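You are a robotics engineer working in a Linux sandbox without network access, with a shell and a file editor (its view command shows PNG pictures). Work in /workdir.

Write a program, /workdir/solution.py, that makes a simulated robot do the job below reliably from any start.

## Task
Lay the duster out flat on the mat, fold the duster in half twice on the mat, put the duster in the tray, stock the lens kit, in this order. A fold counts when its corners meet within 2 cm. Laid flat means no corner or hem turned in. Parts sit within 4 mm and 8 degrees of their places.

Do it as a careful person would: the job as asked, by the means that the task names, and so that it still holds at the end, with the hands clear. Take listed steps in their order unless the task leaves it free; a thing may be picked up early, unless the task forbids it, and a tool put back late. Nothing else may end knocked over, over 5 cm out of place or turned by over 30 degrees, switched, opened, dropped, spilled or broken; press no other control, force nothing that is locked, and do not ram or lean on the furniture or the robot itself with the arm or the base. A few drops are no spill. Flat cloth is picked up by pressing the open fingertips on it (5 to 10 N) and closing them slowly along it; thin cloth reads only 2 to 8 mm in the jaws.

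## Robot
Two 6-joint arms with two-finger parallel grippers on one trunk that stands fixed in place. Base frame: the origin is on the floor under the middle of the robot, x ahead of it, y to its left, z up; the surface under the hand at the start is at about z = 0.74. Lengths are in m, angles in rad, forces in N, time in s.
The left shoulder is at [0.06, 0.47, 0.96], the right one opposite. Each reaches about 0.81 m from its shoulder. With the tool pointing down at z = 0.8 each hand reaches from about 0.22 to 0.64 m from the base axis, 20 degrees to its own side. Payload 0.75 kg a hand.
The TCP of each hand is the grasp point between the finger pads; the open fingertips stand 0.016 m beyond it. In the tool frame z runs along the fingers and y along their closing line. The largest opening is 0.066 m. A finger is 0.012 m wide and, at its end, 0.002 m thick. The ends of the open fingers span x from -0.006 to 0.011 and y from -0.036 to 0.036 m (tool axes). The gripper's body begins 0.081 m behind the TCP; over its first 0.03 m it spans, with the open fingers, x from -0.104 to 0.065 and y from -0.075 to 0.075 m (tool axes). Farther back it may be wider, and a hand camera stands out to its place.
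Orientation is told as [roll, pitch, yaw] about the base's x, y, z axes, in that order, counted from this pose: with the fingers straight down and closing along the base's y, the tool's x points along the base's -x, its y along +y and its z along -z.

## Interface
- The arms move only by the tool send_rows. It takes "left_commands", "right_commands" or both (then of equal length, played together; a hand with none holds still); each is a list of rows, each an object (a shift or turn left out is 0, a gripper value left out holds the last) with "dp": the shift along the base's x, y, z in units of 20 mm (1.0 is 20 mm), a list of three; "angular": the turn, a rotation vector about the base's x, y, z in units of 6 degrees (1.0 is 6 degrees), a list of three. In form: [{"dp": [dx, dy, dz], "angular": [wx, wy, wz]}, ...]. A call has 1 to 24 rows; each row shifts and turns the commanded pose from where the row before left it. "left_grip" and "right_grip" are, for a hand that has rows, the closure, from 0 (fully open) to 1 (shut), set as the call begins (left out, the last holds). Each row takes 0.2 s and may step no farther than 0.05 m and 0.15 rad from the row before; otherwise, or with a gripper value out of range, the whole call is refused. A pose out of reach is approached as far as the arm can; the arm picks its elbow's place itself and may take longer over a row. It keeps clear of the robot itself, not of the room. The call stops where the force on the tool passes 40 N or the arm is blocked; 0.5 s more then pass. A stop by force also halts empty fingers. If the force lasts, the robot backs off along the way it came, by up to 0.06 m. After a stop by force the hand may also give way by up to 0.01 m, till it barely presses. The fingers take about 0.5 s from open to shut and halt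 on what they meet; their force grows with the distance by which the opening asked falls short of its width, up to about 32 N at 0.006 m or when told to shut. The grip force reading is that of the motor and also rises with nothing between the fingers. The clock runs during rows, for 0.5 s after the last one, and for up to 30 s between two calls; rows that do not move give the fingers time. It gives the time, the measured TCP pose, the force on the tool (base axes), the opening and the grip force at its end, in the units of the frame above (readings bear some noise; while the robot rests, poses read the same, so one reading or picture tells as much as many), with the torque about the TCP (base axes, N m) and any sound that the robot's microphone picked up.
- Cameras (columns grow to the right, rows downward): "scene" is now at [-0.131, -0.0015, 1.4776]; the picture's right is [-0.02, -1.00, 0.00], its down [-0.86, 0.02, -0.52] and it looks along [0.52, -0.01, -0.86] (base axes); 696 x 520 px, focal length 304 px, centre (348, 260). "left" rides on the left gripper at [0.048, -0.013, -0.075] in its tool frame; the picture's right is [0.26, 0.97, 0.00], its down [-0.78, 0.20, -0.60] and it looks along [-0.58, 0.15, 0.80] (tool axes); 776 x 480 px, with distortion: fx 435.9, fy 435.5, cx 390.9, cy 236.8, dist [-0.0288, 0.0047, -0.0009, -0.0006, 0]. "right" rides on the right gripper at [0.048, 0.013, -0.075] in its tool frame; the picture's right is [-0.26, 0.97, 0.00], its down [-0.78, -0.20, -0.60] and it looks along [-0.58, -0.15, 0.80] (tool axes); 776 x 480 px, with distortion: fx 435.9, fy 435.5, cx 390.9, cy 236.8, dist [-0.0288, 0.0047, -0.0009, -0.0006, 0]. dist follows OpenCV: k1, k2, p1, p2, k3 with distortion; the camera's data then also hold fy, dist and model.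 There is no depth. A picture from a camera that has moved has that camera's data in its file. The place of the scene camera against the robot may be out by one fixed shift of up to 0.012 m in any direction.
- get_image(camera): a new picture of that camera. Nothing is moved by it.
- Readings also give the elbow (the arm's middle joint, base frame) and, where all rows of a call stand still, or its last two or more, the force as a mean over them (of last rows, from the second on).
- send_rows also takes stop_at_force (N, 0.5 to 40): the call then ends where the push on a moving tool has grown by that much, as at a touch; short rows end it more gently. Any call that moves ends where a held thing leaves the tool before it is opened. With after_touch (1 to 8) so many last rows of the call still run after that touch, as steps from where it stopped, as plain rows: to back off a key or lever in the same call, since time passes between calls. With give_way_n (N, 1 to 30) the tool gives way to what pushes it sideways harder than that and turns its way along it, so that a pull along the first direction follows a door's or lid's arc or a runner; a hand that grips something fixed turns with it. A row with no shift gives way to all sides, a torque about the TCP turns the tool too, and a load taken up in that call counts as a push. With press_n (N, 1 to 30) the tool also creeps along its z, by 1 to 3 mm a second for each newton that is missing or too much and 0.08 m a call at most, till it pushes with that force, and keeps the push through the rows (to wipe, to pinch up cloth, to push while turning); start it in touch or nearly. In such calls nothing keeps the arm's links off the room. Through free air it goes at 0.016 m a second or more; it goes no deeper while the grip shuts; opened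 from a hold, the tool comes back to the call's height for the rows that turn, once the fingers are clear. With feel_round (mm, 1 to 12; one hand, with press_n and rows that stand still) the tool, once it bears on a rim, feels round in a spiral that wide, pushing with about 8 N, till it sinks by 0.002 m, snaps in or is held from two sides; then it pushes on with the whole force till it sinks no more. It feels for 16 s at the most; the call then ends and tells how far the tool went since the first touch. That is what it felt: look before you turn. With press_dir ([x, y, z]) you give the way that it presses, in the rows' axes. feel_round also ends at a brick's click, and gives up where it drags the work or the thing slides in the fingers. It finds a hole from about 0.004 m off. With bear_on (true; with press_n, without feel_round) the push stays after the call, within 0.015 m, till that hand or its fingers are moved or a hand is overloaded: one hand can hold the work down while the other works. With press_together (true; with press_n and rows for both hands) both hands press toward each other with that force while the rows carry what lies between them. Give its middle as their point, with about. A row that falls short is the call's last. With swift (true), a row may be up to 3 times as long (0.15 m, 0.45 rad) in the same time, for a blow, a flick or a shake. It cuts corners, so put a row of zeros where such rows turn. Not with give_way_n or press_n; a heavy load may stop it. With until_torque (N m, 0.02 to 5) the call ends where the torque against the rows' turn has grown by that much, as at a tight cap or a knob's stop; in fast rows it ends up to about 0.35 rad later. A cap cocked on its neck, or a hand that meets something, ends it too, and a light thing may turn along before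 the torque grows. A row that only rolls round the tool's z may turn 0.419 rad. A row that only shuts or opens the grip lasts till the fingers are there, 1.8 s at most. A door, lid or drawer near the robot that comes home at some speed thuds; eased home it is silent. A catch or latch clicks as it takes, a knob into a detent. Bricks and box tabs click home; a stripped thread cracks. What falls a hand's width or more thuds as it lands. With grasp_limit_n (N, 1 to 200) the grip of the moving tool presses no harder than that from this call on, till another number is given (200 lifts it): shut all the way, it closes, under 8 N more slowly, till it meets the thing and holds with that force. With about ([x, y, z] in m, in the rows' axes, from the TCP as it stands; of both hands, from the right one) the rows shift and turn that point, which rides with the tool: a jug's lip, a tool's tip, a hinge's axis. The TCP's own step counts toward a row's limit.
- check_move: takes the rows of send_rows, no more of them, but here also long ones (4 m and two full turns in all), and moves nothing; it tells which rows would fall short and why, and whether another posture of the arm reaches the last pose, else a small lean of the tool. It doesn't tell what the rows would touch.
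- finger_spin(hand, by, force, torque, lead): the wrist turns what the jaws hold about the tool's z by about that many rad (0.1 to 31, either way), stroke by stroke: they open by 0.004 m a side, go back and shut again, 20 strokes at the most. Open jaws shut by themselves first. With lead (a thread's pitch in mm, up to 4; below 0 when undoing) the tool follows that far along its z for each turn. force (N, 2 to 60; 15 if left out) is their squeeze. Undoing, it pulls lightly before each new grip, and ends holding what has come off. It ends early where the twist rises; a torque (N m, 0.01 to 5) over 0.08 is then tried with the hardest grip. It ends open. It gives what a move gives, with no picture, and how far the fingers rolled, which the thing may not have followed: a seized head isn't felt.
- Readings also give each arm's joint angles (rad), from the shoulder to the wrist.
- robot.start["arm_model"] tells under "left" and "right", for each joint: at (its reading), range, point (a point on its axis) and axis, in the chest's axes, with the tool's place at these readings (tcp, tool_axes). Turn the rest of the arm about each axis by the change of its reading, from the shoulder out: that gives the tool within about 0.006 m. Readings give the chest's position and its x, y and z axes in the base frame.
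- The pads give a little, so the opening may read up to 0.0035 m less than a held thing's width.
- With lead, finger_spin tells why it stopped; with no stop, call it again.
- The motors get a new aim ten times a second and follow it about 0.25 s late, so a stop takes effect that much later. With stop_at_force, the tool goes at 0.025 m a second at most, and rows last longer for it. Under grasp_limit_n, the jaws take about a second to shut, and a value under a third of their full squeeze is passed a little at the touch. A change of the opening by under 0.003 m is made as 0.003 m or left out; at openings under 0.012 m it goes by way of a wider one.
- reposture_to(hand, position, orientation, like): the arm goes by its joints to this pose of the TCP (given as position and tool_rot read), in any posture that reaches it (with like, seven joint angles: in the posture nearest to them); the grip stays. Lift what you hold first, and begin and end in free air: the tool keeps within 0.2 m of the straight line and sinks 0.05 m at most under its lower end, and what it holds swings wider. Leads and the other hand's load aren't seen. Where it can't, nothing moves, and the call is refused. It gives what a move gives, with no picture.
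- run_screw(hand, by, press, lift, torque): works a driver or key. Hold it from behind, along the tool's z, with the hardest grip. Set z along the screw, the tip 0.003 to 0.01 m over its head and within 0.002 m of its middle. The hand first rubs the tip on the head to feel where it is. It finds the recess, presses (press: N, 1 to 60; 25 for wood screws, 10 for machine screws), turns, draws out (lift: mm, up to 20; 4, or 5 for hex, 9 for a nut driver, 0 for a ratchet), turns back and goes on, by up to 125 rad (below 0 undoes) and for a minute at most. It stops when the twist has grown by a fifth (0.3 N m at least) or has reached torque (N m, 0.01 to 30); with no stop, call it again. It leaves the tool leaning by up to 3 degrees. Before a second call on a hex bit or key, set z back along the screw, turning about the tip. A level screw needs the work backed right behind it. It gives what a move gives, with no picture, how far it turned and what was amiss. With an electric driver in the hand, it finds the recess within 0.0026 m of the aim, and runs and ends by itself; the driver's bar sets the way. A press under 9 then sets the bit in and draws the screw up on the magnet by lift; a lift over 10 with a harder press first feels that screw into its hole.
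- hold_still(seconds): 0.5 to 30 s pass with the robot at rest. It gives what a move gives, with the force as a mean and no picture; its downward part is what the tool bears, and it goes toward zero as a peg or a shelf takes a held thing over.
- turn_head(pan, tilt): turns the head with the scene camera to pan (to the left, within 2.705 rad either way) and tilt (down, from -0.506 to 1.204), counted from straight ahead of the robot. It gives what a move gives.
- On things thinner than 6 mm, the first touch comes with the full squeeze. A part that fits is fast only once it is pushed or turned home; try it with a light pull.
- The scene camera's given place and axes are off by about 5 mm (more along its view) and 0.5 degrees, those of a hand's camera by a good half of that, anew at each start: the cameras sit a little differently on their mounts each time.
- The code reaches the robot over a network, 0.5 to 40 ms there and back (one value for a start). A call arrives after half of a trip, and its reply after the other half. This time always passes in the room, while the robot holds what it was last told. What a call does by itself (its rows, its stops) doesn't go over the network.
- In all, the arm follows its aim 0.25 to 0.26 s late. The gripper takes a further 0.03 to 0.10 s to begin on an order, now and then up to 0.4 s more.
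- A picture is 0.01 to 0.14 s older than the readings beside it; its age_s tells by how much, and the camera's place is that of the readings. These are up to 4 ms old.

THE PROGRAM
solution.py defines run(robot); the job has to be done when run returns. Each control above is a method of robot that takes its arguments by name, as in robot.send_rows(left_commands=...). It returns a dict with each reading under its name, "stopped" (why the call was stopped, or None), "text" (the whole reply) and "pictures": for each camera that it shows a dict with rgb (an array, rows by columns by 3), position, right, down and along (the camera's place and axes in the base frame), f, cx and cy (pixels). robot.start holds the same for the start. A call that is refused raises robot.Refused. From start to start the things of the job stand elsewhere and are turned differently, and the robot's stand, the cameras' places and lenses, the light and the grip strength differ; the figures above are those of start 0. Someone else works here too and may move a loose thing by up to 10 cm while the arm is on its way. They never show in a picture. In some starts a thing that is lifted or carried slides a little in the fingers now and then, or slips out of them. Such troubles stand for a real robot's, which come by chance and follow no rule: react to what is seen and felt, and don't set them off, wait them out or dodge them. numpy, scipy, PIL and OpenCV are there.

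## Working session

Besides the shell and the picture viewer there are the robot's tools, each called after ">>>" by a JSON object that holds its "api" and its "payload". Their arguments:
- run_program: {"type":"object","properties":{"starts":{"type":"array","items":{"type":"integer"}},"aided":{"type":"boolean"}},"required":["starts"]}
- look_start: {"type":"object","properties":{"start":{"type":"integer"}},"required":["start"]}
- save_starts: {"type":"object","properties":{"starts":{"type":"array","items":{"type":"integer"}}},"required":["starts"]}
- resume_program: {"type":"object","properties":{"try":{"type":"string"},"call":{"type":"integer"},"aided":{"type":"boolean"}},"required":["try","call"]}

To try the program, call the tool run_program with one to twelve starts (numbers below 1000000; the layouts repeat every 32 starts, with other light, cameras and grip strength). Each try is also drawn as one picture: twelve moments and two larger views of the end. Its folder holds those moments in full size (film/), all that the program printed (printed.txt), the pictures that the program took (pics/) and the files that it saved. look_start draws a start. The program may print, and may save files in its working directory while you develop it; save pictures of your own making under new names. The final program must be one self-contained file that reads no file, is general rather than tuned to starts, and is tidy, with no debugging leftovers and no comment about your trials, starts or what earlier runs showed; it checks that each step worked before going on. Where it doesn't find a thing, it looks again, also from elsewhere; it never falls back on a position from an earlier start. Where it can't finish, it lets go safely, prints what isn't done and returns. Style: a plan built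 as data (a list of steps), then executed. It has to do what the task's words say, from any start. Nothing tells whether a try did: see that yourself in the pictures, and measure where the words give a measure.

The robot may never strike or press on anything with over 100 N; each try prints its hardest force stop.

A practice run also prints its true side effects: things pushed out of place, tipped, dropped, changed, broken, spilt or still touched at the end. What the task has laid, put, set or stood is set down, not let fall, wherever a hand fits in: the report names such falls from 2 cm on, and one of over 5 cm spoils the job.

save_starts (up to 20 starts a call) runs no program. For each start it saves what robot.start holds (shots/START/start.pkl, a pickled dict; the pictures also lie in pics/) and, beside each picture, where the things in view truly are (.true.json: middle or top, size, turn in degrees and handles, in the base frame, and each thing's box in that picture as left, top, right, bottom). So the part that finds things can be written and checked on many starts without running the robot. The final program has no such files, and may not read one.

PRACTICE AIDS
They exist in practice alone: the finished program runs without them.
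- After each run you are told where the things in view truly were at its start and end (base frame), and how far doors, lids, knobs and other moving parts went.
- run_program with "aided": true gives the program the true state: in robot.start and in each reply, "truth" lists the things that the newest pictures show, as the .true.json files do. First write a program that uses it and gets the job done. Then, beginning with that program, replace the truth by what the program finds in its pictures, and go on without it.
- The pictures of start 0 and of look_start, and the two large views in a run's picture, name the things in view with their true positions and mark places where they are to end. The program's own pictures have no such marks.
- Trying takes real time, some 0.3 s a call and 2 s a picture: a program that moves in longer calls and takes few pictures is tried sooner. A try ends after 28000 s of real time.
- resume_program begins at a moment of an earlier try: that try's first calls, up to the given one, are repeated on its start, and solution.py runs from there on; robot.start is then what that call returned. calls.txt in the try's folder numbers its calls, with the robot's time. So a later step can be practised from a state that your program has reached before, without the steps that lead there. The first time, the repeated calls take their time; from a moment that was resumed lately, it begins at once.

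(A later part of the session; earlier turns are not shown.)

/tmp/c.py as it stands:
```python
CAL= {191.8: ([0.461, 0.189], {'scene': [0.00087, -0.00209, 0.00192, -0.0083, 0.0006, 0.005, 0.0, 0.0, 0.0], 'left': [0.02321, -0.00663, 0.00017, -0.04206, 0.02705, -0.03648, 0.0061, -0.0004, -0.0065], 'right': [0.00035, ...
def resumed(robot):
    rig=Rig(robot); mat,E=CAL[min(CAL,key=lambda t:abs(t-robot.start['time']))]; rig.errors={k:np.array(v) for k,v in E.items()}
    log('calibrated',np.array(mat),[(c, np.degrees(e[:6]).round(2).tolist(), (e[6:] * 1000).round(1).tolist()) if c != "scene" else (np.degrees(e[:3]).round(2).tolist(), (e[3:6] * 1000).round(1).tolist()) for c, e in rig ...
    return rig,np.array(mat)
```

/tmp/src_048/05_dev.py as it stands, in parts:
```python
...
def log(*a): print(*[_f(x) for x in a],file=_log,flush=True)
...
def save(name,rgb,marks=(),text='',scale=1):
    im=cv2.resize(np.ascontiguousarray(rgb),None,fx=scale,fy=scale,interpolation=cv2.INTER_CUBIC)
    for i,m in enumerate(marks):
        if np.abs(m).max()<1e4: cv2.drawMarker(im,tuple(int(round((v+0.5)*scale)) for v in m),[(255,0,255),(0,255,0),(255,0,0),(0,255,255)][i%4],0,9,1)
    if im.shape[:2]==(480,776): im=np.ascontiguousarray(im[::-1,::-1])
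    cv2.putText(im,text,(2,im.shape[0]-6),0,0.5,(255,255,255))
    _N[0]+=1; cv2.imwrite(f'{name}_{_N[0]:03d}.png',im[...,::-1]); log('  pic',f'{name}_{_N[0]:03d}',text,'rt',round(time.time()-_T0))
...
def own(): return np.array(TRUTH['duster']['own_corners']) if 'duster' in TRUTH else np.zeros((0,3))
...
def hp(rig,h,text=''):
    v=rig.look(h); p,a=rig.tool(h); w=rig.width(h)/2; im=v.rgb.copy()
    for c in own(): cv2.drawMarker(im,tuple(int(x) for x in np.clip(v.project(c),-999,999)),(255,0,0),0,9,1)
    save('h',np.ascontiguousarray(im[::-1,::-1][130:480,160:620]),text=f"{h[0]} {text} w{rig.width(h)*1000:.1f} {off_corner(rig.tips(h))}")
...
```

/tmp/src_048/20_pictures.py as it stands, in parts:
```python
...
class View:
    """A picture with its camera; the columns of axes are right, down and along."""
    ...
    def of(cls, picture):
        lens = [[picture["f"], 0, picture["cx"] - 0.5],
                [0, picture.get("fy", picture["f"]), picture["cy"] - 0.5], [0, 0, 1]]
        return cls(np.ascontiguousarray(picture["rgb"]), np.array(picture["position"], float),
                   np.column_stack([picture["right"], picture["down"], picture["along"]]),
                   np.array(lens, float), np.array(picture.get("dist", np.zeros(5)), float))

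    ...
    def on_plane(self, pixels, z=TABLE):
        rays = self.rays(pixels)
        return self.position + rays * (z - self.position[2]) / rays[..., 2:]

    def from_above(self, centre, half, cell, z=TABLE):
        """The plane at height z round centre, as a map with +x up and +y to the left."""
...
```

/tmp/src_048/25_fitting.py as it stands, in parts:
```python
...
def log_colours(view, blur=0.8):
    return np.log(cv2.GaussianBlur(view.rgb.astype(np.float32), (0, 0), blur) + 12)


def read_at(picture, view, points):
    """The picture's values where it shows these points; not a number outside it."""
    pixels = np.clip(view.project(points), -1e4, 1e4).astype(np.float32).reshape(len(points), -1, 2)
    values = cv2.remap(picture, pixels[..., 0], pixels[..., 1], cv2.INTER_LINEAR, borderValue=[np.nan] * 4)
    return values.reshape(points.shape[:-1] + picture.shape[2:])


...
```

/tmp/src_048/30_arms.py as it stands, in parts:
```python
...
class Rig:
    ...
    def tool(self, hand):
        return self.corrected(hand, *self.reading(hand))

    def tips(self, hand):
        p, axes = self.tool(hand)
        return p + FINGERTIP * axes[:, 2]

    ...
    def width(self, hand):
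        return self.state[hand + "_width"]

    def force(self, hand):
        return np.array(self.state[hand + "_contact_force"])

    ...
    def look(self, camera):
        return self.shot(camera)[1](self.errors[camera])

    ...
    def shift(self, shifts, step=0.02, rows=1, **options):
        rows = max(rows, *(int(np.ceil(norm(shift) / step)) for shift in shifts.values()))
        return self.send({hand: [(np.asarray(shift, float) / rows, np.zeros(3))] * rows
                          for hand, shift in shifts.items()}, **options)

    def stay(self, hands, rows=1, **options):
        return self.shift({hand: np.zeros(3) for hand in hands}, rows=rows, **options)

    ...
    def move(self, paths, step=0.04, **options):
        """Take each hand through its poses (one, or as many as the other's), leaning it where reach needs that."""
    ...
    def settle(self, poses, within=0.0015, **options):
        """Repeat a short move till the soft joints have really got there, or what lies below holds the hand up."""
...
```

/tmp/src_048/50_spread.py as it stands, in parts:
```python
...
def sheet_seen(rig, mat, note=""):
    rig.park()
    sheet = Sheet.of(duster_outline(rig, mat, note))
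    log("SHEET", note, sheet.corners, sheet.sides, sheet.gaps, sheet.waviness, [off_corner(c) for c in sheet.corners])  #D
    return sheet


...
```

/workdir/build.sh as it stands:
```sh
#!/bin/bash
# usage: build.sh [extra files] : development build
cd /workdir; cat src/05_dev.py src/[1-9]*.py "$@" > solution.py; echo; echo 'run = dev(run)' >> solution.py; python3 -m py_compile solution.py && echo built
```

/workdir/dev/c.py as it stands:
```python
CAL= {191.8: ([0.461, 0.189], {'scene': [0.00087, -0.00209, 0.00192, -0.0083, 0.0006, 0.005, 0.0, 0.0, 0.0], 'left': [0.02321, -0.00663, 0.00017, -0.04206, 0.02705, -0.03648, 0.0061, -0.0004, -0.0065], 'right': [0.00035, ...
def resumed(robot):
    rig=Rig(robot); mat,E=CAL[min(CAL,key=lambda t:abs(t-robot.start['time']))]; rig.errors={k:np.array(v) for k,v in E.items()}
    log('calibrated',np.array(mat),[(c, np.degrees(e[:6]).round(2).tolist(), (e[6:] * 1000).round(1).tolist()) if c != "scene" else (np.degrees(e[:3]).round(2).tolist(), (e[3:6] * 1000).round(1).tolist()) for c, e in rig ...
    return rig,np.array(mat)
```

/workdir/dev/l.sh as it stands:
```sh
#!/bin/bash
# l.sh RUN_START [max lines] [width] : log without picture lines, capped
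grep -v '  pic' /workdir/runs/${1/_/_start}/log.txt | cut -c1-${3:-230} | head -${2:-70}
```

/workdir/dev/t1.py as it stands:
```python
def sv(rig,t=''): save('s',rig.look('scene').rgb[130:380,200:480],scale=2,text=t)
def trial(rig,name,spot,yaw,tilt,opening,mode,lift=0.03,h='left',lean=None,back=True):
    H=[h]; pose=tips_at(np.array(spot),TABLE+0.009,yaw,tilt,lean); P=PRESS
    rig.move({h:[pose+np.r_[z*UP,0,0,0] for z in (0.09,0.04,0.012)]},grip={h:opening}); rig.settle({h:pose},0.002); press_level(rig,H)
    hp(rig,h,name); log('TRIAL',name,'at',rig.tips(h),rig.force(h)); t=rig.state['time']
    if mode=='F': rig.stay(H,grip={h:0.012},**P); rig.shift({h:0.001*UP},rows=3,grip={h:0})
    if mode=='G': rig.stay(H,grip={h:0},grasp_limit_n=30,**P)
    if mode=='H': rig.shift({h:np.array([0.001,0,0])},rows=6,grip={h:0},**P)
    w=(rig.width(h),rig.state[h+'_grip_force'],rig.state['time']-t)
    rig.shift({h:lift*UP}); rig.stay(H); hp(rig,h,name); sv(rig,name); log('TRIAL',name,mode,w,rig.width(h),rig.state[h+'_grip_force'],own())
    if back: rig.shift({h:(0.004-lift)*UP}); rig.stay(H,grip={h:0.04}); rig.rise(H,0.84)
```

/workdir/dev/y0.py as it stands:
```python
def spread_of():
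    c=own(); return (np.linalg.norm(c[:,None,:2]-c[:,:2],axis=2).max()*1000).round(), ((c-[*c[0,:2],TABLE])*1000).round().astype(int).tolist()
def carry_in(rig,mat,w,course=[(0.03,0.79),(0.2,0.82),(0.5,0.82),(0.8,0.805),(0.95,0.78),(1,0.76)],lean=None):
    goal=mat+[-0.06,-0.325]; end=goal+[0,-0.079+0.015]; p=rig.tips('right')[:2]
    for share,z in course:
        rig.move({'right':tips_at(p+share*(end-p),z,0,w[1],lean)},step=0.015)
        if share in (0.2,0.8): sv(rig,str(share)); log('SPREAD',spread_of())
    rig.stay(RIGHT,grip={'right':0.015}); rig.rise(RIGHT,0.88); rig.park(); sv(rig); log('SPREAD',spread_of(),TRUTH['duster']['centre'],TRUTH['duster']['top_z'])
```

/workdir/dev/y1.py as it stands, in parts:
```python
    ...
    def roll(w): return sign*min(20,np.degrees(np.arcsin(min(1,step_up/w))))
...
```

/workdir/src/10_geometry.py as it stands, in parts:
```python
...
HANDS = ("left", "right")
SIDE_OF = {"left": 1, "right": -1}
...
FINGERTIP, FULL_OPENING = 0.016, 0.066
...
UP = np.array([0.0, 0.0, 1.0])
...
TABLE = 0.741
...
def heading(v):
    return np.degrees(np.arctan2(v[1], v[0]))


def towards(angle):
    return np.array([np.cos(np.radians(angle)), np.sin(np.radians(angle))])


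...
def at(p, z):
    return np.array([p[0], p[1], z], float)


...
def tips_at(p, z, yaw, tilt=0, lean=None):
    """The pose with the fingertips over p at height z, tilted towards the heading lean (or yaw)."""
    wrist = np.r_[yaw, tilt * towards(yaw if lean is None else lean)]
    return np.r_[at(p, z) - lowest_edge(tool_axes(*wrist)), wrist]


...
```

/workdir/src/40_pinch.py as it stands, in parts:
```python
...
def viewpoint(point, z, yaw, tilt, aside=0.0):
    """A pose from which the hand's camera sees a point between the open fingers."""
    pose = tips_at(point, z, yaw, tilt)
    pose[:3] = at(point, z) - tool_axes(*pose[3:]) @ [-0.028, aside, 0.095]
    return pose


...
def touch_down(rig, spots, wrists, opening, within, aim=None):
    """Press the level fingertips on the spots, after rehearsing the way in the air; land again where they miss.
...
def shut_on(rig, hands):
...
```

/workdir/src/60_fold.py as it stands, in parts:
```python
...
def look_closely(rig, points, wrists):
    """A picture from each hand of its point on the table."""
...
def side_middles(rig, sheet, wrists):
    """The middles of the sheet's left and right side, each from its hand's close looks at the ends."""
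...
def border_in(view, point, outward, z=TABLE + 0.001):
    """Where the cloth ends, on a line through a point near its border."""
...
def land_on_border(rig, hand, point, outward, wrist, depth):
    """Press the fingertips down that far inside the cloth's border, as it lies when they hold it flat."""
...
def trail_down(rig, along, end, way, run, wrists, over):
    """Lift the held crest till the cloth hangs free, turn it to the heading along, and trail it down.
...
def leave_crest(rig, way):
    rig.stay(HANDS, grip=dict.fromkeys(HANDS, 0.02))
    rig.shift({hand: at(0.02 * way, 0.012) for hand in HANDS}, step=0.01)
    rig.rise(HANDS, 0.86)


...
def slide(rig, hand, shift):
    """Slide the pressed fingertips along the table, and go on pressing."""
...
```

View /workdir/pics/a.png

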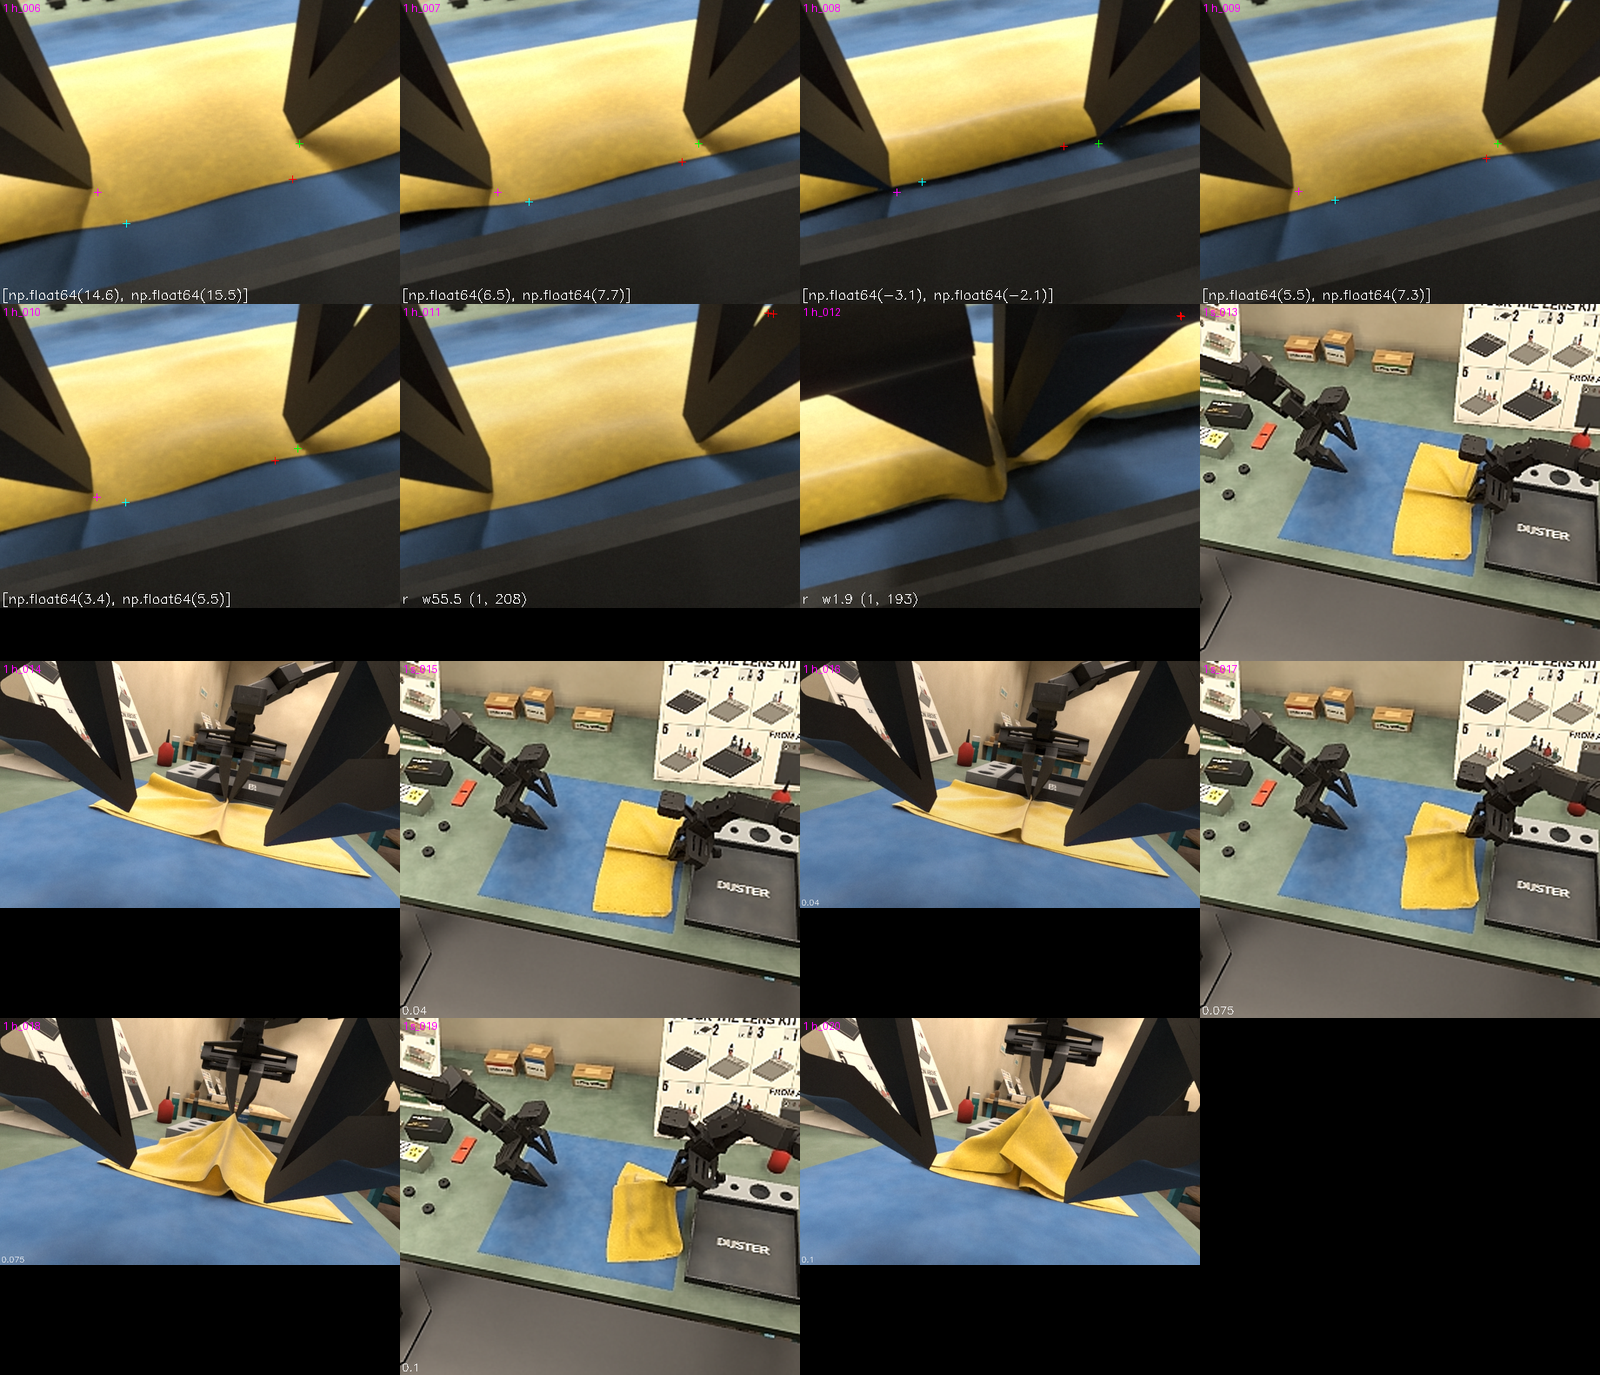

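```bash
cd /workdir && dev/l.sh 057_1 400 200 | tail -14 | cut -c1-150; python3 - <<'E'
from PIL import Image
ims=[Image.open(f'runs/057_start1/h_{n:03d}.png').crop((280,160,600,400)).resize((800,600),Image.LANCZOS) for n in (14,16,18,20)]
W=Image.new('RGB',(1600,1200))
for i,im in enumerate(ims): W.paste(im,(i%2*800,i//2*600))
W.resize((1200,900)).save('pics/a.png')
E
```

```text
TOUCH ['right', [1.5, -2.0], [0.2, -0.1, 0.0], [-4.3, -5.5, 8.2]]
  > 34 282.3 r [0.446, 0.015, 0.762] [90, 0, 32] F[-3.0, -6.6, 8.0] w0.0555/0.1  
  > 35 283.6 r [0.446, 0.015, 0.762] [90, 0, 32] F[-4.8, -5.5, 7.2] w0.0555/0.0  
AIM right 0.7448 [3.4, 5.5]
TOUCH ['right', [-0.6, 0.1], [-0.2, -0.0, 0.0], [-4.8, -5.5, 7.2]]
  > 38 285.6 r [0.446, 0.019, 0.763] [90, 0, 32] F[-4.6, -5.0, 9.2] w0.0019/25.1  
SHUT right [0.446, 0.027, 0.749] [[0.286, 0.151, 0.743], [0.297, 0.15, 0.744], [0.597, 0.154, 0.744], [0.601, 0.16, 0.743]]
MARK 39
  > 42 287.0 r [0.441, 0.016, 0.768] [90, -2, 30] F[0.5, 0.2, -1.6] w0.0019/24.8  
MARK 42 0.04 [[0.288, 0.151, 0.743], [0.298, 0.149, 0.744], [0.592, 0.15, 0.745], [0.599, 0.157, 0.744]]
  > 45 289.0 r [0.448, 0.028, 0.832] [91, 0, 32] F[1.7, 0.6, -2.2] w0.0019/24.9  
MARK 45 0.075 [[0.297, 0.135, 0.742], [0.31, 0.136, 0.743], [0.587, 0.146, 0.744], [0.595, 0.151, 0.743]]
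  > 48 290.1 r [0.446, 0.028, 0.858] [90, 0, 32] F[1.0, 0.3, -1.6] w0.0019/24.5  
MARK 48 0.1 [[0.308, 0.126, 0.741], [0.323, 0.128, 0.743], [0.575, 0.136, 0.746], [0.585, 0.139, 0.745]]
```

View /workdir/pics/a.png

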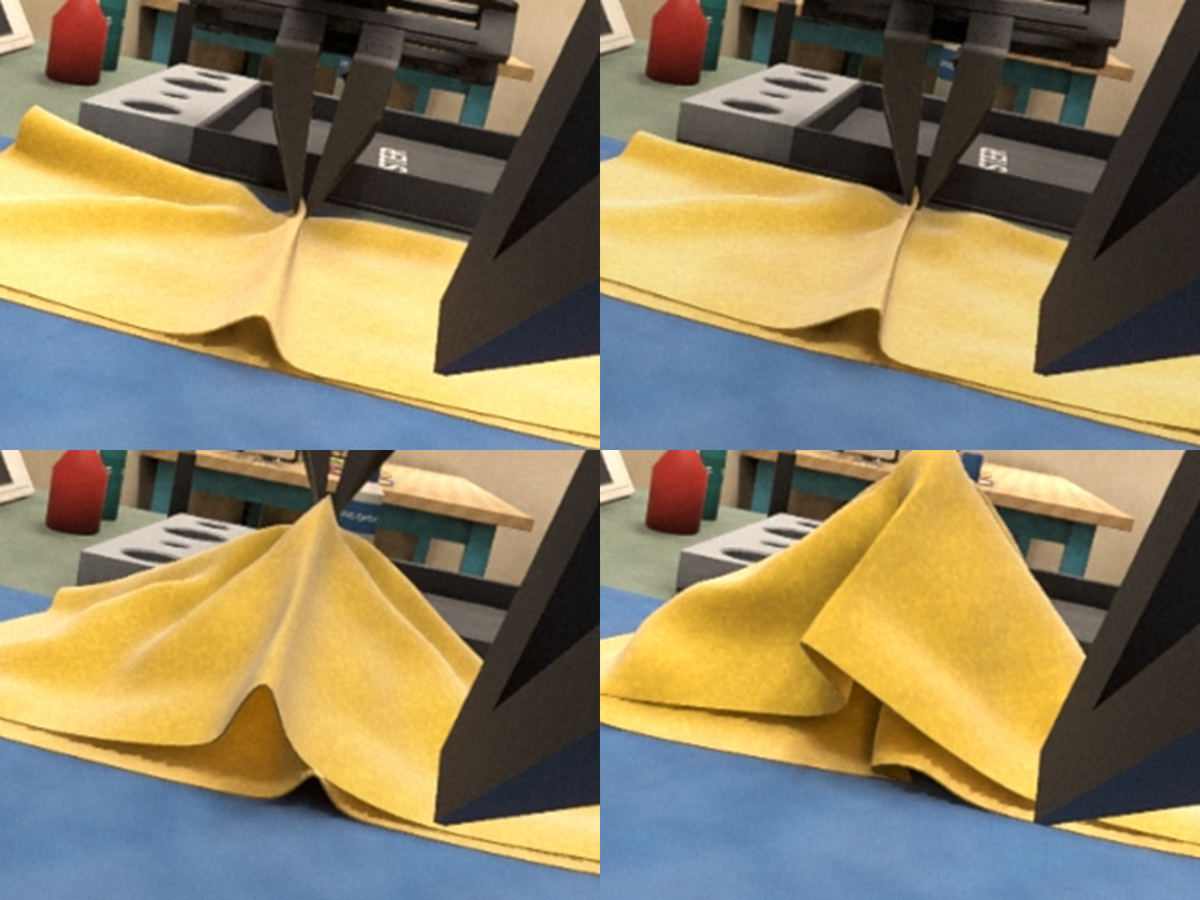

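```bash
cd /workdir && cat > dev/z2.py <<'E'
MAXCALLS[0]=200
def run(robot):
    rig,mat=resumed(robot)
    sheet = sheet_seen(rig, mat, "once")
    along = heading(np.sum(sheet.corners * [[1], [-1], [-1], [1]], axis=0))
    wrists = {"left": (along - 180, 30), "right": (along, 32)}
    middles = side_middles(rig, sheet, wrists)
    views = look_closely(rig, middles, wrists)
    across=towards(along)
    spots = {hand: border_in(views[hand], middles[hand], SIDE_OF[hand] * across) for hand in HANDS}
    log("MARK", _calls[0], spots, along)
    rig.move({"left": tips_at(spots["left"] + 0.01 * across, TABLE + 0.05, *wrists["left"])})
    touch_down(rig, {"right": spots["right"] + 0.05 * across}, wrists, FULL_OPENING, 0.006)
    slide(rig, "right", -0.017 * across)
    rig.shift({"right": 0.035 * UP})
    rig.move({'right':viewpoint(spots['right']+0.03*across,TABLE+0.03,along,35)})
    log("MARK", _calls[0])
    for depth in (0.007,0.009,0.006):
        land_on_border(rig, "left", spots["left"], across, wrists["left"], depth)
        shut_on(rig, ["left"])
        if rig.width('left')>0.0005: break
        rig.shift({"left": 0.03 * UP})
    log("MARK", _calls[0]); sv(rig); save('h',rig.look('right').rgb)
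    p=rig.tips('left')[:2]
    for h,dy in [(0.05,0),(0.07,0),(0.09,0.0)]:
        pose=tips_at(p+dy*across,TABLE+h,*wrists['left'])
        rig.move({'left':pose},step=0.01); rig.settle({'left':pose},0.004)
        log("MARK", _calls[0],h,rig.tips('left'),own()); sv(rig,str(h)); save('h',rig.look('right').rgb,text=str(h))
E
./build.sh dev/c.py dev/t1.py dev/y0.py dev/z2.py
```

```text
built
```

>>> {"api": "resume_program", "payload": {"try": "050_start1", "call": 173, "aided": true}}

```text
start 1: the program ran to its end; ended at 296 s after 53 calls; force stops 0; side effects: lens cloth is still touched; picture: runs/058_start1/film.png
truly, at the start (base frame, m): duster middle [0.448, 0.166, 0.763], its own corners [[0.369, 0.222, 0.741], [0.459, 0.182, 0.742], [0.532, 0.06, 0.741], [0.54, 0.192, 0.742]], 20% lying open; mat top [0.463, 0.189, 0.741], turned -90.0 degrees; tray top [0.403, -0.136, 0.744], turned -90.0 degrees; lens spray bottle middle [0.439, -0.324, 0.788], turned 95.0 degrees; lens brush middle [0.584, -0.278, 0.79], turned -62.0 degrees; air blower middle [0.647, -0.208, 0.79], turned 89.0 degrees; swab tube middle [0.651, -0.292, 0.78], turned 47.0 degrees; tray middle [0.435, -0.136, 0.752], turned -90.0 degrees
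truly, at the end (base frame, m): duster middle [0.449, 0.097, 0.767], its own corners [[0.343, 0.195, 0.747], [0.346, 0.18, 0.749], [0.553, 0.173, 0.742], [0.547, 0.194, 0.747]], 41% lying open; mat top [0.463, 0.189, 0.741], turned -90.0 degrees; tray top [0.403, -0.138, 0.744], turned -91.0 degrees; lens spray bottle middle [0.439, -0.324, 0.788], turned 95.0 degrees; lens brush middle [0.584, -0.278, 0.79], turned -62.0 degrees; air blower middle [0.647, -0.208, 0.79], turned 89.0 degrees; swab tube middle [0.651, -0.292, 0.78], turned 47.0 degrees; tray middle [0.435, -0.138, 0.752], turned -91.0 degrees; leaflet middle [0.804, -0.106, 0.873], turned -84.0 degrees; thumb nut middle [0.423, 0.534, 0.747], turned -90.0 degrees; thumb nut middle [0.348, 0.534, 0.747], turned -90.0 degrees; clamp bar middle [0.538, 0.539, 0.744], turned 0.0 degrees
```

```bash
cd /workdir && dev/l.sh 058_1 400 200 | grep -v '^  >' | tail -n +8; python3 dev/m.py 058_1 4 400 h,s
```

```text
MARK 17 {'left': [0.443, 0.166], 'right': [0.446, 0.025]} 90.4271
TOUCH ['right', [-0.7, -3.1], [-0.9, 0.2, 0.1], [-4.7, -5.0, 7.4]]
SLID [-3.764, -16.805] [[0.286, 0.159, 0.745], [0.289, 0.148, 0.745], [0.592, 0.163, 0.746], [0.601, 0.167, 0.744]]
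MARK 29
AIM left 0.745 [11.4, 11.1]
TOUCH ['left', [-2.7, 4.1], [0.5, 0.1, -0.4], [-4.8, 3.8, 9.1]]
AIM left 0.7449 [7.6, 7.5]
TOUCH ['left', [-0.4, 0.5], [0.2, 0.3, 0.1], [-3.2, 1.7, 9.6]]
SHUT left [0.446, 0.155, 0.749] [[0.308, 0.173, 0.745], [0.313, 0.159, 0.746], [0.589, 0.152, 0.743], [0.588, 0.174, 0.746]]
MARK 41
MARK 45 0.05 [0.446, 0.147, 0.793] [[0.318, 0.18, 0.744], [0.323, 0.165, 0.745], [0.578, 0.16, 0.742], [0.575, 0.182, 0.746]]
MARK 48 0.07 [0.447, 0.147, 0.815] [[0.332, 0.188, 0.746], [0.336, 0.173, 0.748], [0.57, 0.164, 0.743], [0.566, 0.186, 0.747]]
MARK 51 0.09 [0.445, 0.148, 0.834] [[0.343, 0.195, 0.747], [0.346, 0.18, 0.749], [0.553, 0.173, 0.742], [0.547, 0.194, 0.747]]
(1600, 1018)
```

View /workdir/pics/a.png

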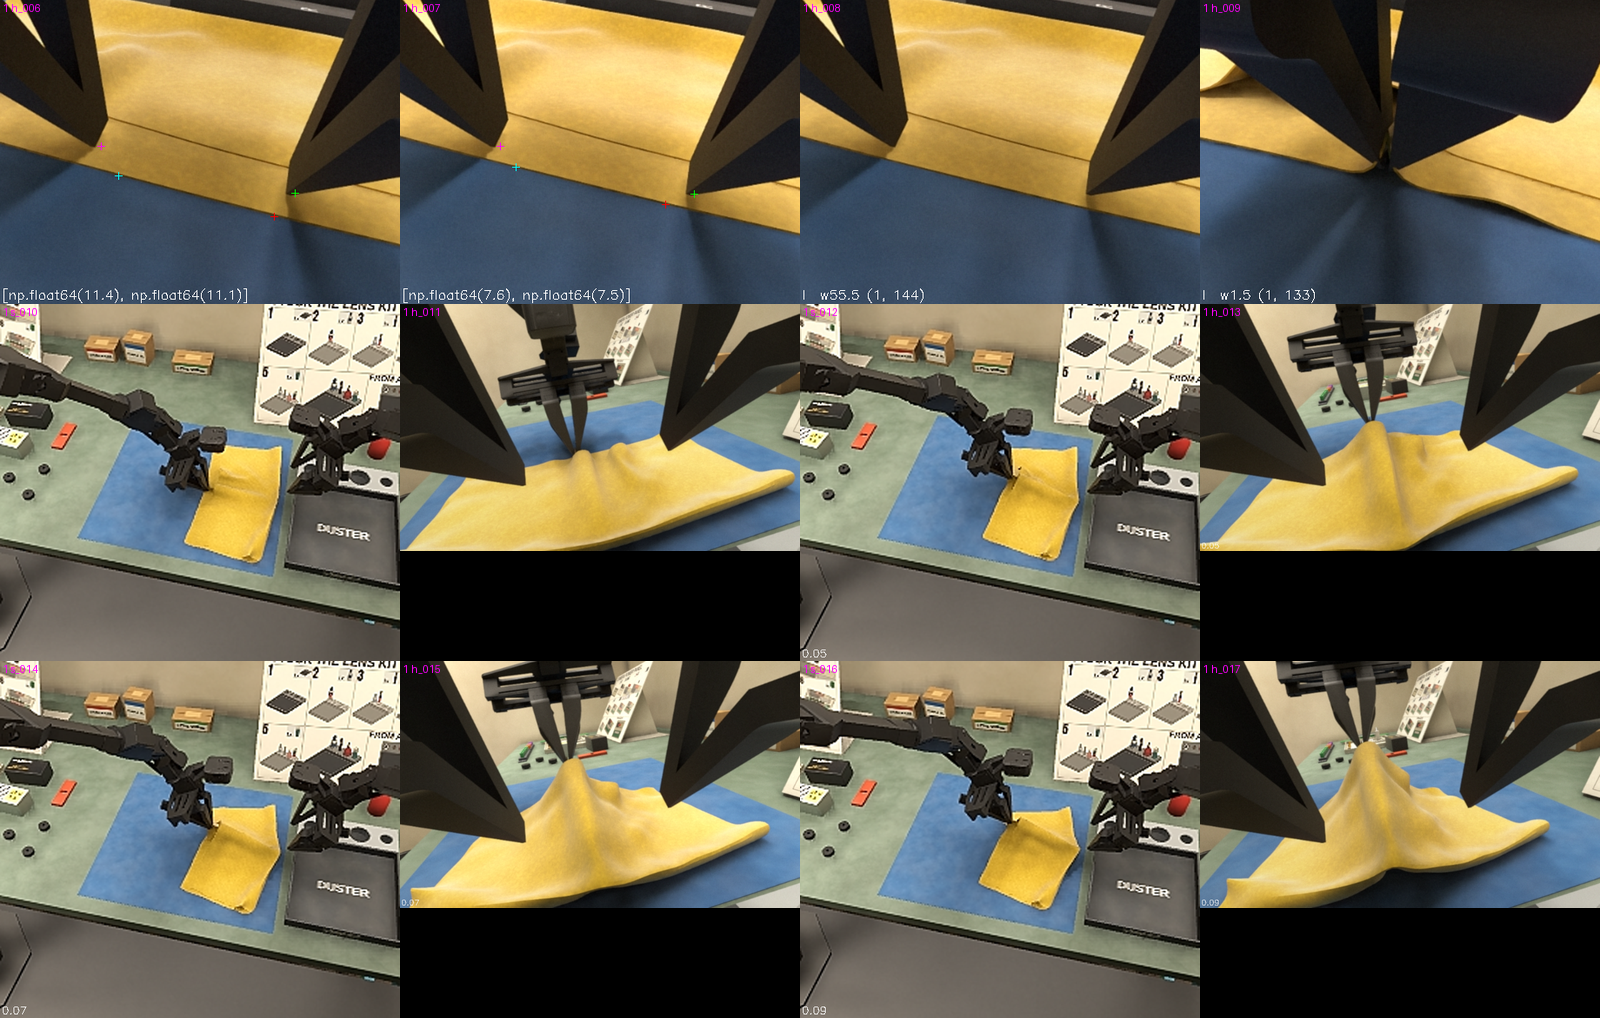

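```bash
cd /workdir && cat > dev/z3.py <<'E'
MAXCALLS[0]=200
def margin_in(view, point, outward, z):
    """How far the lower layer shows beyond the upper one, whose edge is a thin dark line."""
    border = border_in(view, point, outward, z)
    depths = np.arange(-0.002, 0.04, 0.0002)
    line = border - depths[:, None] * outward
    light = read_at(log_colours(view).mean(2), view, np.c_[line, np.full(len(line), z)][:, None])[:, 0]
    dip = np.minimum(np.roll(light, 10), np.roll(light, -10)) - light
    dip[(depths < 0.002) | (depths > 0.037)] = 0
    return depths[np.nanargmax(dip)], np.nanmax(dip)
def mg(rig,spot,across):
    p,axes=rig.tool('left'); v=rig.look('left')
    for s in (-0.05,-0.04,-0.015,0.015,0.04,0.05):
        try: log('MARGIN',s,margin_in(v,spot+s*axes[:2,1],across,TABLE+0.004))
        except Failed: pass
def run(robot):
    rig,mat=resumed(robot); along=90.43; across=towards(along)
    wrists = {"left": (along - 180, 30), "right": (along, 32)}
    spots={'left': np.array([0.443, 0.166]), 'right': np.array([0.446, 0.025])}
    p=rig.tips('left')[:2]
    rig.stay(['left'],grip={'left':0.03}); rig.shift({'left':at(0.015*across,0.03)},grip={'left':FULL_OPENING}); rig.stay(['left'])
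    save('h',rig.look('left').rgb); log('released',own())
    touch_down(rig, {"left": p - 0.024 * across}, wrists, FULL_OPENING, 0.004); hp(rig,'left')
    slide(rig,'left',0.018*across); hp(rig,'left'); sv(rig)
    log("MARK", _calls[0],rig.tips('left'))
    low=rig.pose('left'); rig.shift({'left':0.02*UP}); rig.stay(['left']); hp(rig,'left')
    low[2]+=0.005
    rig.settle({'left':low},0.002); log('at',rig.tips('left'),rig.force('left')); hp(rig,'left')
    rig.stay(['left'],grip={'left':0},grasp_limit_n=30); rig.stay(['left'],rows=2); hp(rig,'left'); log('CLAMPED',own(),_calls[0])
    land_on_border(rig, "right", spots["right"] - 0.005 * across, -across, wrists["right"], 0.0045)
    shut_on(rig,['right']); log("MARK", _calls[0]); sv(rig)
    end = np.array([mat[0] - 0.13, rig.tips("right")[1]])
    trail_down(rig, 90, end, towards(180), 0.2, {"left": (-180, -35), "right": (0, 35)}, 8)
    log('MARK',_calls[0]); leave_crest(rig,towards(180)); sheet_seen(rig,mat,'twice'); sv(rig); log('SPREAD',spread_of())
E
./build.sh dev/c.py dev/t1.py dev/y0.py dev/z3.py
```

```text
built
```

>>> {"api": "resume_program", "payload": {"try": "058_start1", "call": 214, "aided": true}}

```text
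start 1: the program ran to its end; ended at 349 s after 50 calls; force stops 0; side effects: none; picture: runs/059_start1/film.png
truly, at the start (base frame, m): duster middle [0.448, 0.166, 0.763], its own corners [[0.369, 0.222, 0.741], [0.459, 0.182, 0.742], [0.532, 0.06, 0.741], [0.54, 0.192, 0.742]], 20% lying open; mat top [0.463, 0.189, 0.741], turned -90.0 degrees; tray top [0.403, -0.136, 0.744], turned -90.0 degrees; lens spray bottle middle [0.439, -0.324, 0.788], turned 95.0 degrees; lens brush middle [0.584, -0.278, 0.79], turned -62.0 degrees; air blower middle [0.647, -0.208, 0.79], turned 89.0 degrees; swab tube middle [0.651, -0.292, 0.78], turned 47.0 degrees; tray middle [0.435, -0.136, 0.752], turned -90.0 degrees
truly, at the end (base frame, m): duster middle [0.419, 0.056, 0.754], its own corners [[0.422, 0.068, 0.744], [0.451, 0.092, 0.741], [0.507, 0.057, 0.743], [0.525, 0.061, 0.747]], 24% lying open; mat top [0.463, 0.189, 0.741], turned -90.0 degrees; tray top [0.403, -0.138, 0.744], turned -91.0 degrees; lens spray bottle middle [0.439, -0.324, 0.788], turned 95.0 degrees; lens brush middle [0.584, -0.278, 0.79], turned -62.0 degrees; air blower middle [0.647, -0.208, 0.79], turned 89.0 degrees; swab tube middle [0.651, -0.292, 0.78], turned 47.0 degrees; thumb nut middle [0.348, 0.534, 0.747], turned -90.0 degrees; thumb nut middle [0.423, 0.534, 0.747], turned -90.0 degrees; thumb nut middle [0.383, 0.599, 0.747], turned -90.0 degrees; screw terminal middle [0.323, 0.684, 0.756], turned -90.0 degrees; screw terminal middle [0.323, 0.716, 0.756], turned -90.0 degrees; supply module middle [0.473, 0.644, 0.761], turned -95.0 degrees; clamp bar middle [0.538, 0.539, 0.744], turned 0.0 degrees; tray middle [0.435, -0.138, 0.752], turned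 -91.0 degrees
```

```bash
cd /workdir && dev/l.sh 059_1 400 200 | grep -v '^  >' | tail -n +2; python3 dev/m.py 059_1 4 400 h,s,v
```

```text
released [[0.307, 0.173, 0.746], [0.312, 0.158, 0.749], [0.589, 0.151, 0.743], [0.588, 0.174, 0.745]]
TOUCH ['left', [-3.7, 2.1], [0.8, 0.7, -0.4], [-4.7, 3.6, 10.7]]
TOUCH ['left', [-0.6, 0.0], [-0.0, 0.2, 0.4], [-3.8, 1.5, 8.8]]
SLID [-0.371, 17.837] [[0.307, 0.173, 0.746], [0.31, 0.167, 0.748], [0.6, 0.164, 0.741], [0.59, 0.174, 0.744]]
MARK 17 [0.447, 0.142, 0.749]
at [0.446, 0.142, 0.754] [-2.4, 1.7, 1.7]
CLAMPED [[0.305, 0.173, 0.745], [0.307, 0.174, 0.748], [0.602, 0.168, 0.741], [0.592, 0.174, 0.744]] 28
AIM right 0.745 [6.2, 8.7]
TOUCH ['right', [-1.9, -2.8], [-0.6, 0.3, 0.2], [-3.6, -6.6, 7.6]]
AIM right 0.745 [3.0, 6.3]
TOUCH ['right', [0.2, -0.1], [0.0, -0.1, -0.4], [-5.0, -6.8, 8.6]]
SHUT right [0.445, 0.036, 0.749] [[0.301, 0.166, 0.743], [0.308, 0.161, 0.744], [0.602, 0.157, 0.743], [0.597, 0.168, 0.744]]
MARK 40
HUNG [[0.421, 0.067, 0.742], [0.448, 0.092, 0.741], [0.54, 0.095, 0.743], [0.547, 0.105, 0.743]] 0.091 0.106
DOWN [[0.422, 0.069, 0.743], [0.451, 0.092, 0.741], [0.506, 0.058, 0.743], [0.526, 0.061, 0.744]] 0.0966
MARK 44
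TOP twice A=0.0241 [[[0.422, 0.068, 0.744], [0.451, 0.092, 0.741], [0.507, 0.057, 0.743], [0.525, 0.061, 0.747]], 0.24, 0.787]
SHEET twice [[0.529, 0.079], [0.468, -0.053], [0.306, 0.039], [0.404, 0.164]] [0.145, 0.187, 0.159, 0.151] [0.015, 0.008, 0.015, 0.007] 0.0138 [[3, 18], [2, 117], [0, 119], [1, 86]]
SPREAD [103.0, [[0, 0, 3], [29, 24, 0], [85, -11, 2], [103, -7, 6]]]
(1600, 1418)
```

View /workdir/pics/a.png

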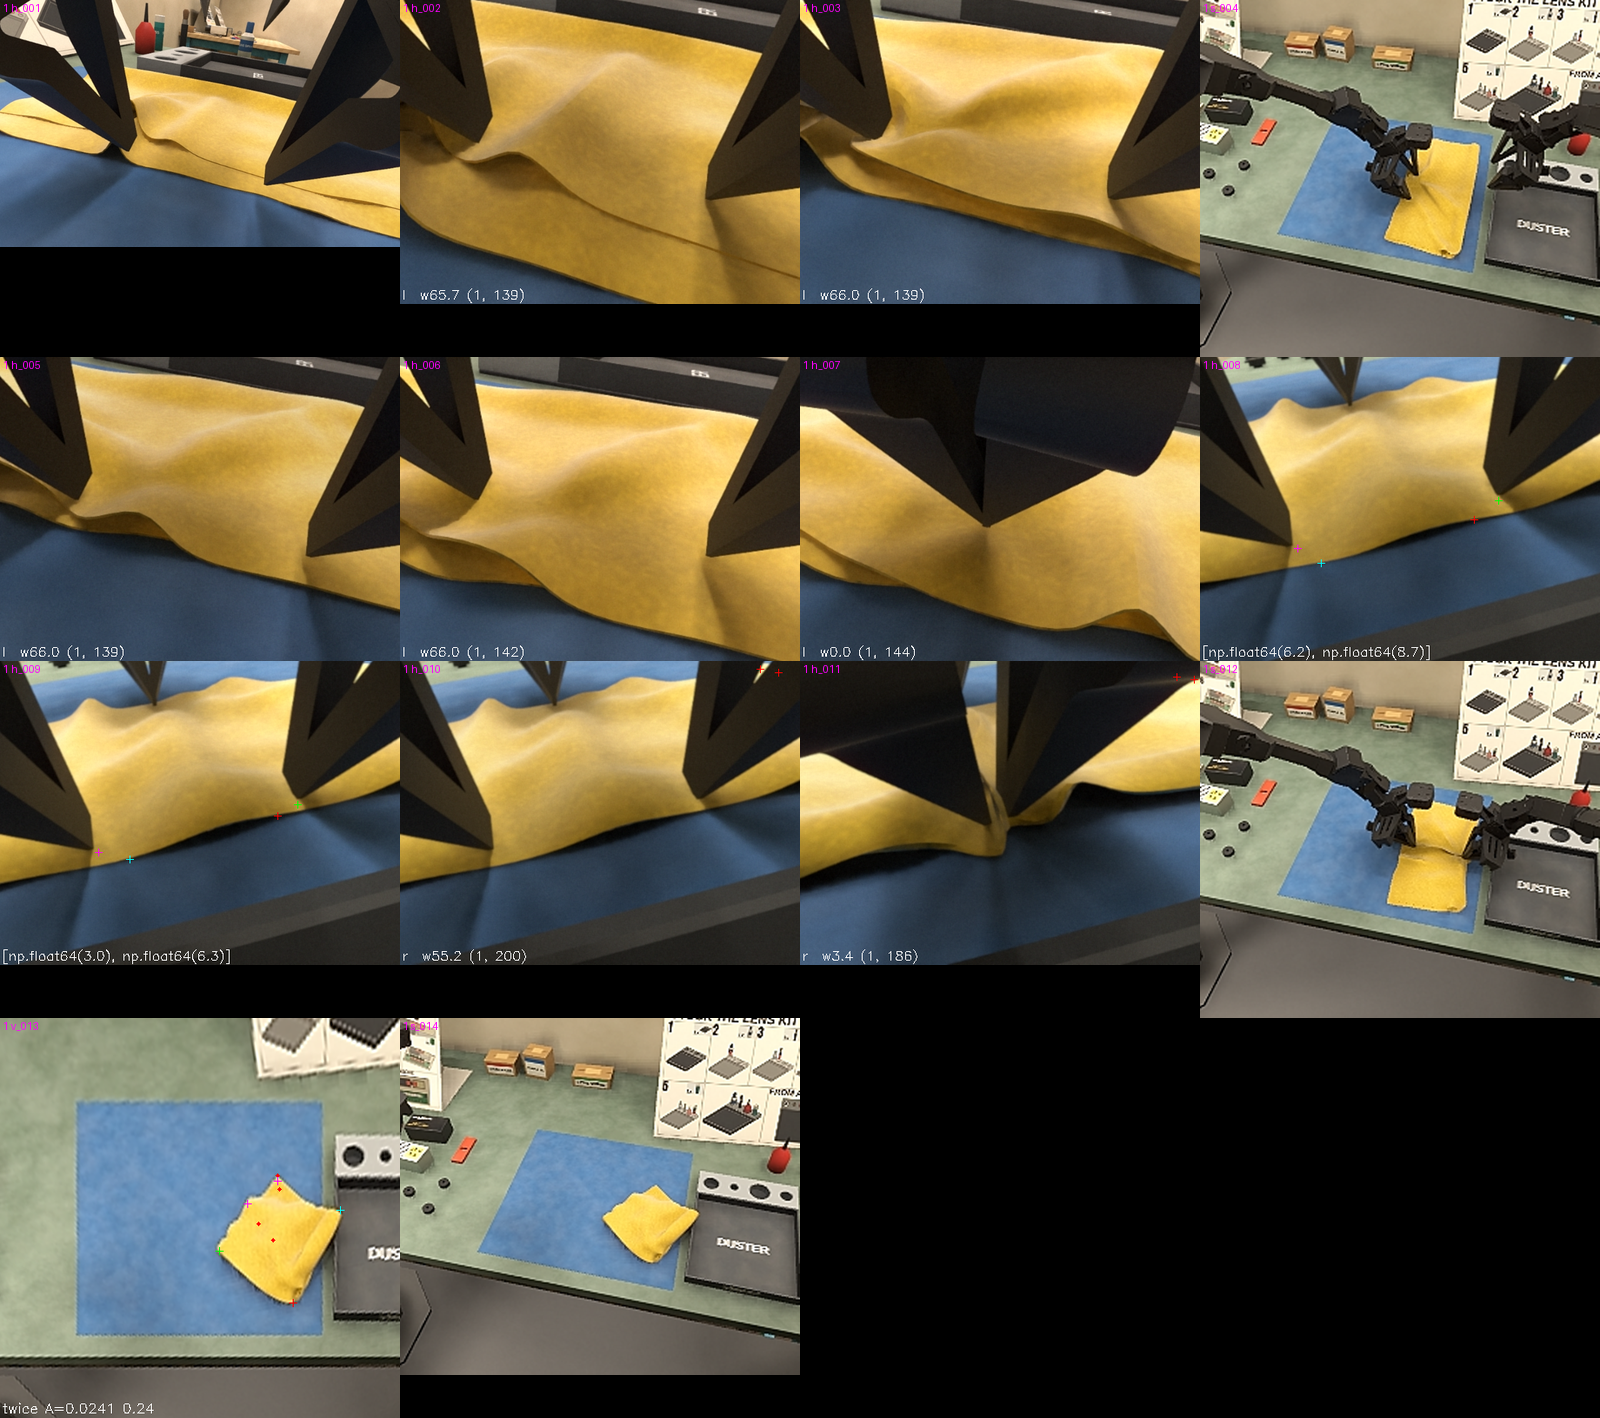

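```bash
cd /workdir && ls runs/058_start1/pics | grep png | tail -22 | tr '\n' ' '; ls runs/056_start1/pics | grep png | tail -24 | tr '\n' ' '; cat runs/058_start1/pics/$(ls runs/058_start1/pics | grep json | tail -1) | head -c 700
```

```text
208_scene.png 212_left.png 213_right.png 217_left.png 218_right.png 222_left.png 223_right.png 243_left.png 246_left.png 247_left.png 249_left.png 250_scene.png 251_right.png 254_scene.png 255_right.png 257_scene.png 258_right.png 260_scene.png 261_right.png 208_scene.png 212_left.png 213_right.png 217_left.png 218_right.png 222_left.png 223_right.png 241_left.png 244_left.png 247_left.png 251_left.png 252_left.png 254_left.png 256_left.png 262_right.png 265_right.png 269_right.png 272_right.png 273_right.png 275_right.png 284_scene.png 285_scene.png {"position": [0.439, -0.1006, 0.8719], "right": [-0.968, 0.2059, 0.1433], "down": [0.2009, 0.2947, 0.9342], "along": [0.1502, 0.9331, -0.3266], "f": 435.9, "cx": 390.9, "cy": 236.8, "fy": 435.5, "dist": [-0.0288, 0.0047, -0.0009, -0.0006, 0], "model": "radial", "age_s": 0.078}
```

```bash
cd /workdir && cat > dev/off.py <<'E'
import glob,json,sys,os
import numpy as np, cv2
from PIL import Image
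src=''.join(open(f).read() for f in sorted(glob.glob('/workdir/src/[1-9]*.py')))
src='\n'.join(l for l in src.split('\n') if not l.rstrip().endswith('#D'))
exec(src)
def load(run,name):
    d='/workdir/runs/'+run.replace('_','_start')+'/pics/'+name
    j=json.load(open(d+'.json')); j['rgb']=np.array(Image.open(d+'.png').convert('RGB')); return View.of(j)
E
cat > /tmp/a.py <<'E'
exec(open('/workdir/dev/off.py').read())
import matplotlib; matplotlib.use('Agg')
E
cat > /tmp/a.py <<'E'
exec(open('/workdir/dev/off.py').read())
ims=[]
for run,n in [('058_1','243_left'),('058_1','247_left'),('056_1','241_left'),('056_1','252_left')]:
    v=load(run,n); print(v.position)
    z=v.position[2]-0.0
    for zz in (0.75,):
        c=v.on_plane(np.array([385.,200.]),zz)[:2]
        ims.append(v.from_above(c,0.05,0.00025,zz).rgb)
Image.fromarray(np.hstack(ims)).save('/workdir/pics/a.png')
E
python3 /tmp/a.py; grep -n "^  > \(3[0-9]\)" runs/058_start1/log.txt | cut -c1-120
```

```text
[0.4322 0.2328 0.7974]
[0.4306 0.236  0.7979]
[0.432  0.2324 0.7969]
[0.4286 0.2377 0.7986]
39:  > 30 277.8 l [0.441, 0.164, 0.777] [-89, 0, -30] F[-1.6, 0.6, 1.4] w0.0558/0.0  
40:  > 31 279.7 l [0.441, 0.156, 0.775] [-90, 0, -30] F[-2.7, 0.8, 1.2] w0.0558/0.0  
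41:  > 32 281.8 l [0.447, 0.158, 0.778] [-90, 1, -30] F[-0.1, -1.1, 1.1] w0.0558/0.0  
42:  > 33 284.3 l [0.445, 0.16, 0.763] [-89, 1, -30] F[-2.3, 1.3, 4.1] w0.0558/0.1  
43:  > 34 285.6 l [0.446, 0.16, 0.763] [-89, 1, -30] F[-4.8, 3.8, 9.1] w0.0552/0.0  
47:  > 36 287.6 l [0.444, 0.163, 0.762] [-90, 0, -30] F[-4.6, 2.8, 8.9] w0.0552/0.1  
48:  > 37 288.9 l [0.444, 0.163, 0.762] [-90, 0, -30] F[-3.2, 1.7, 9.6] w0.0555/0.1  
```

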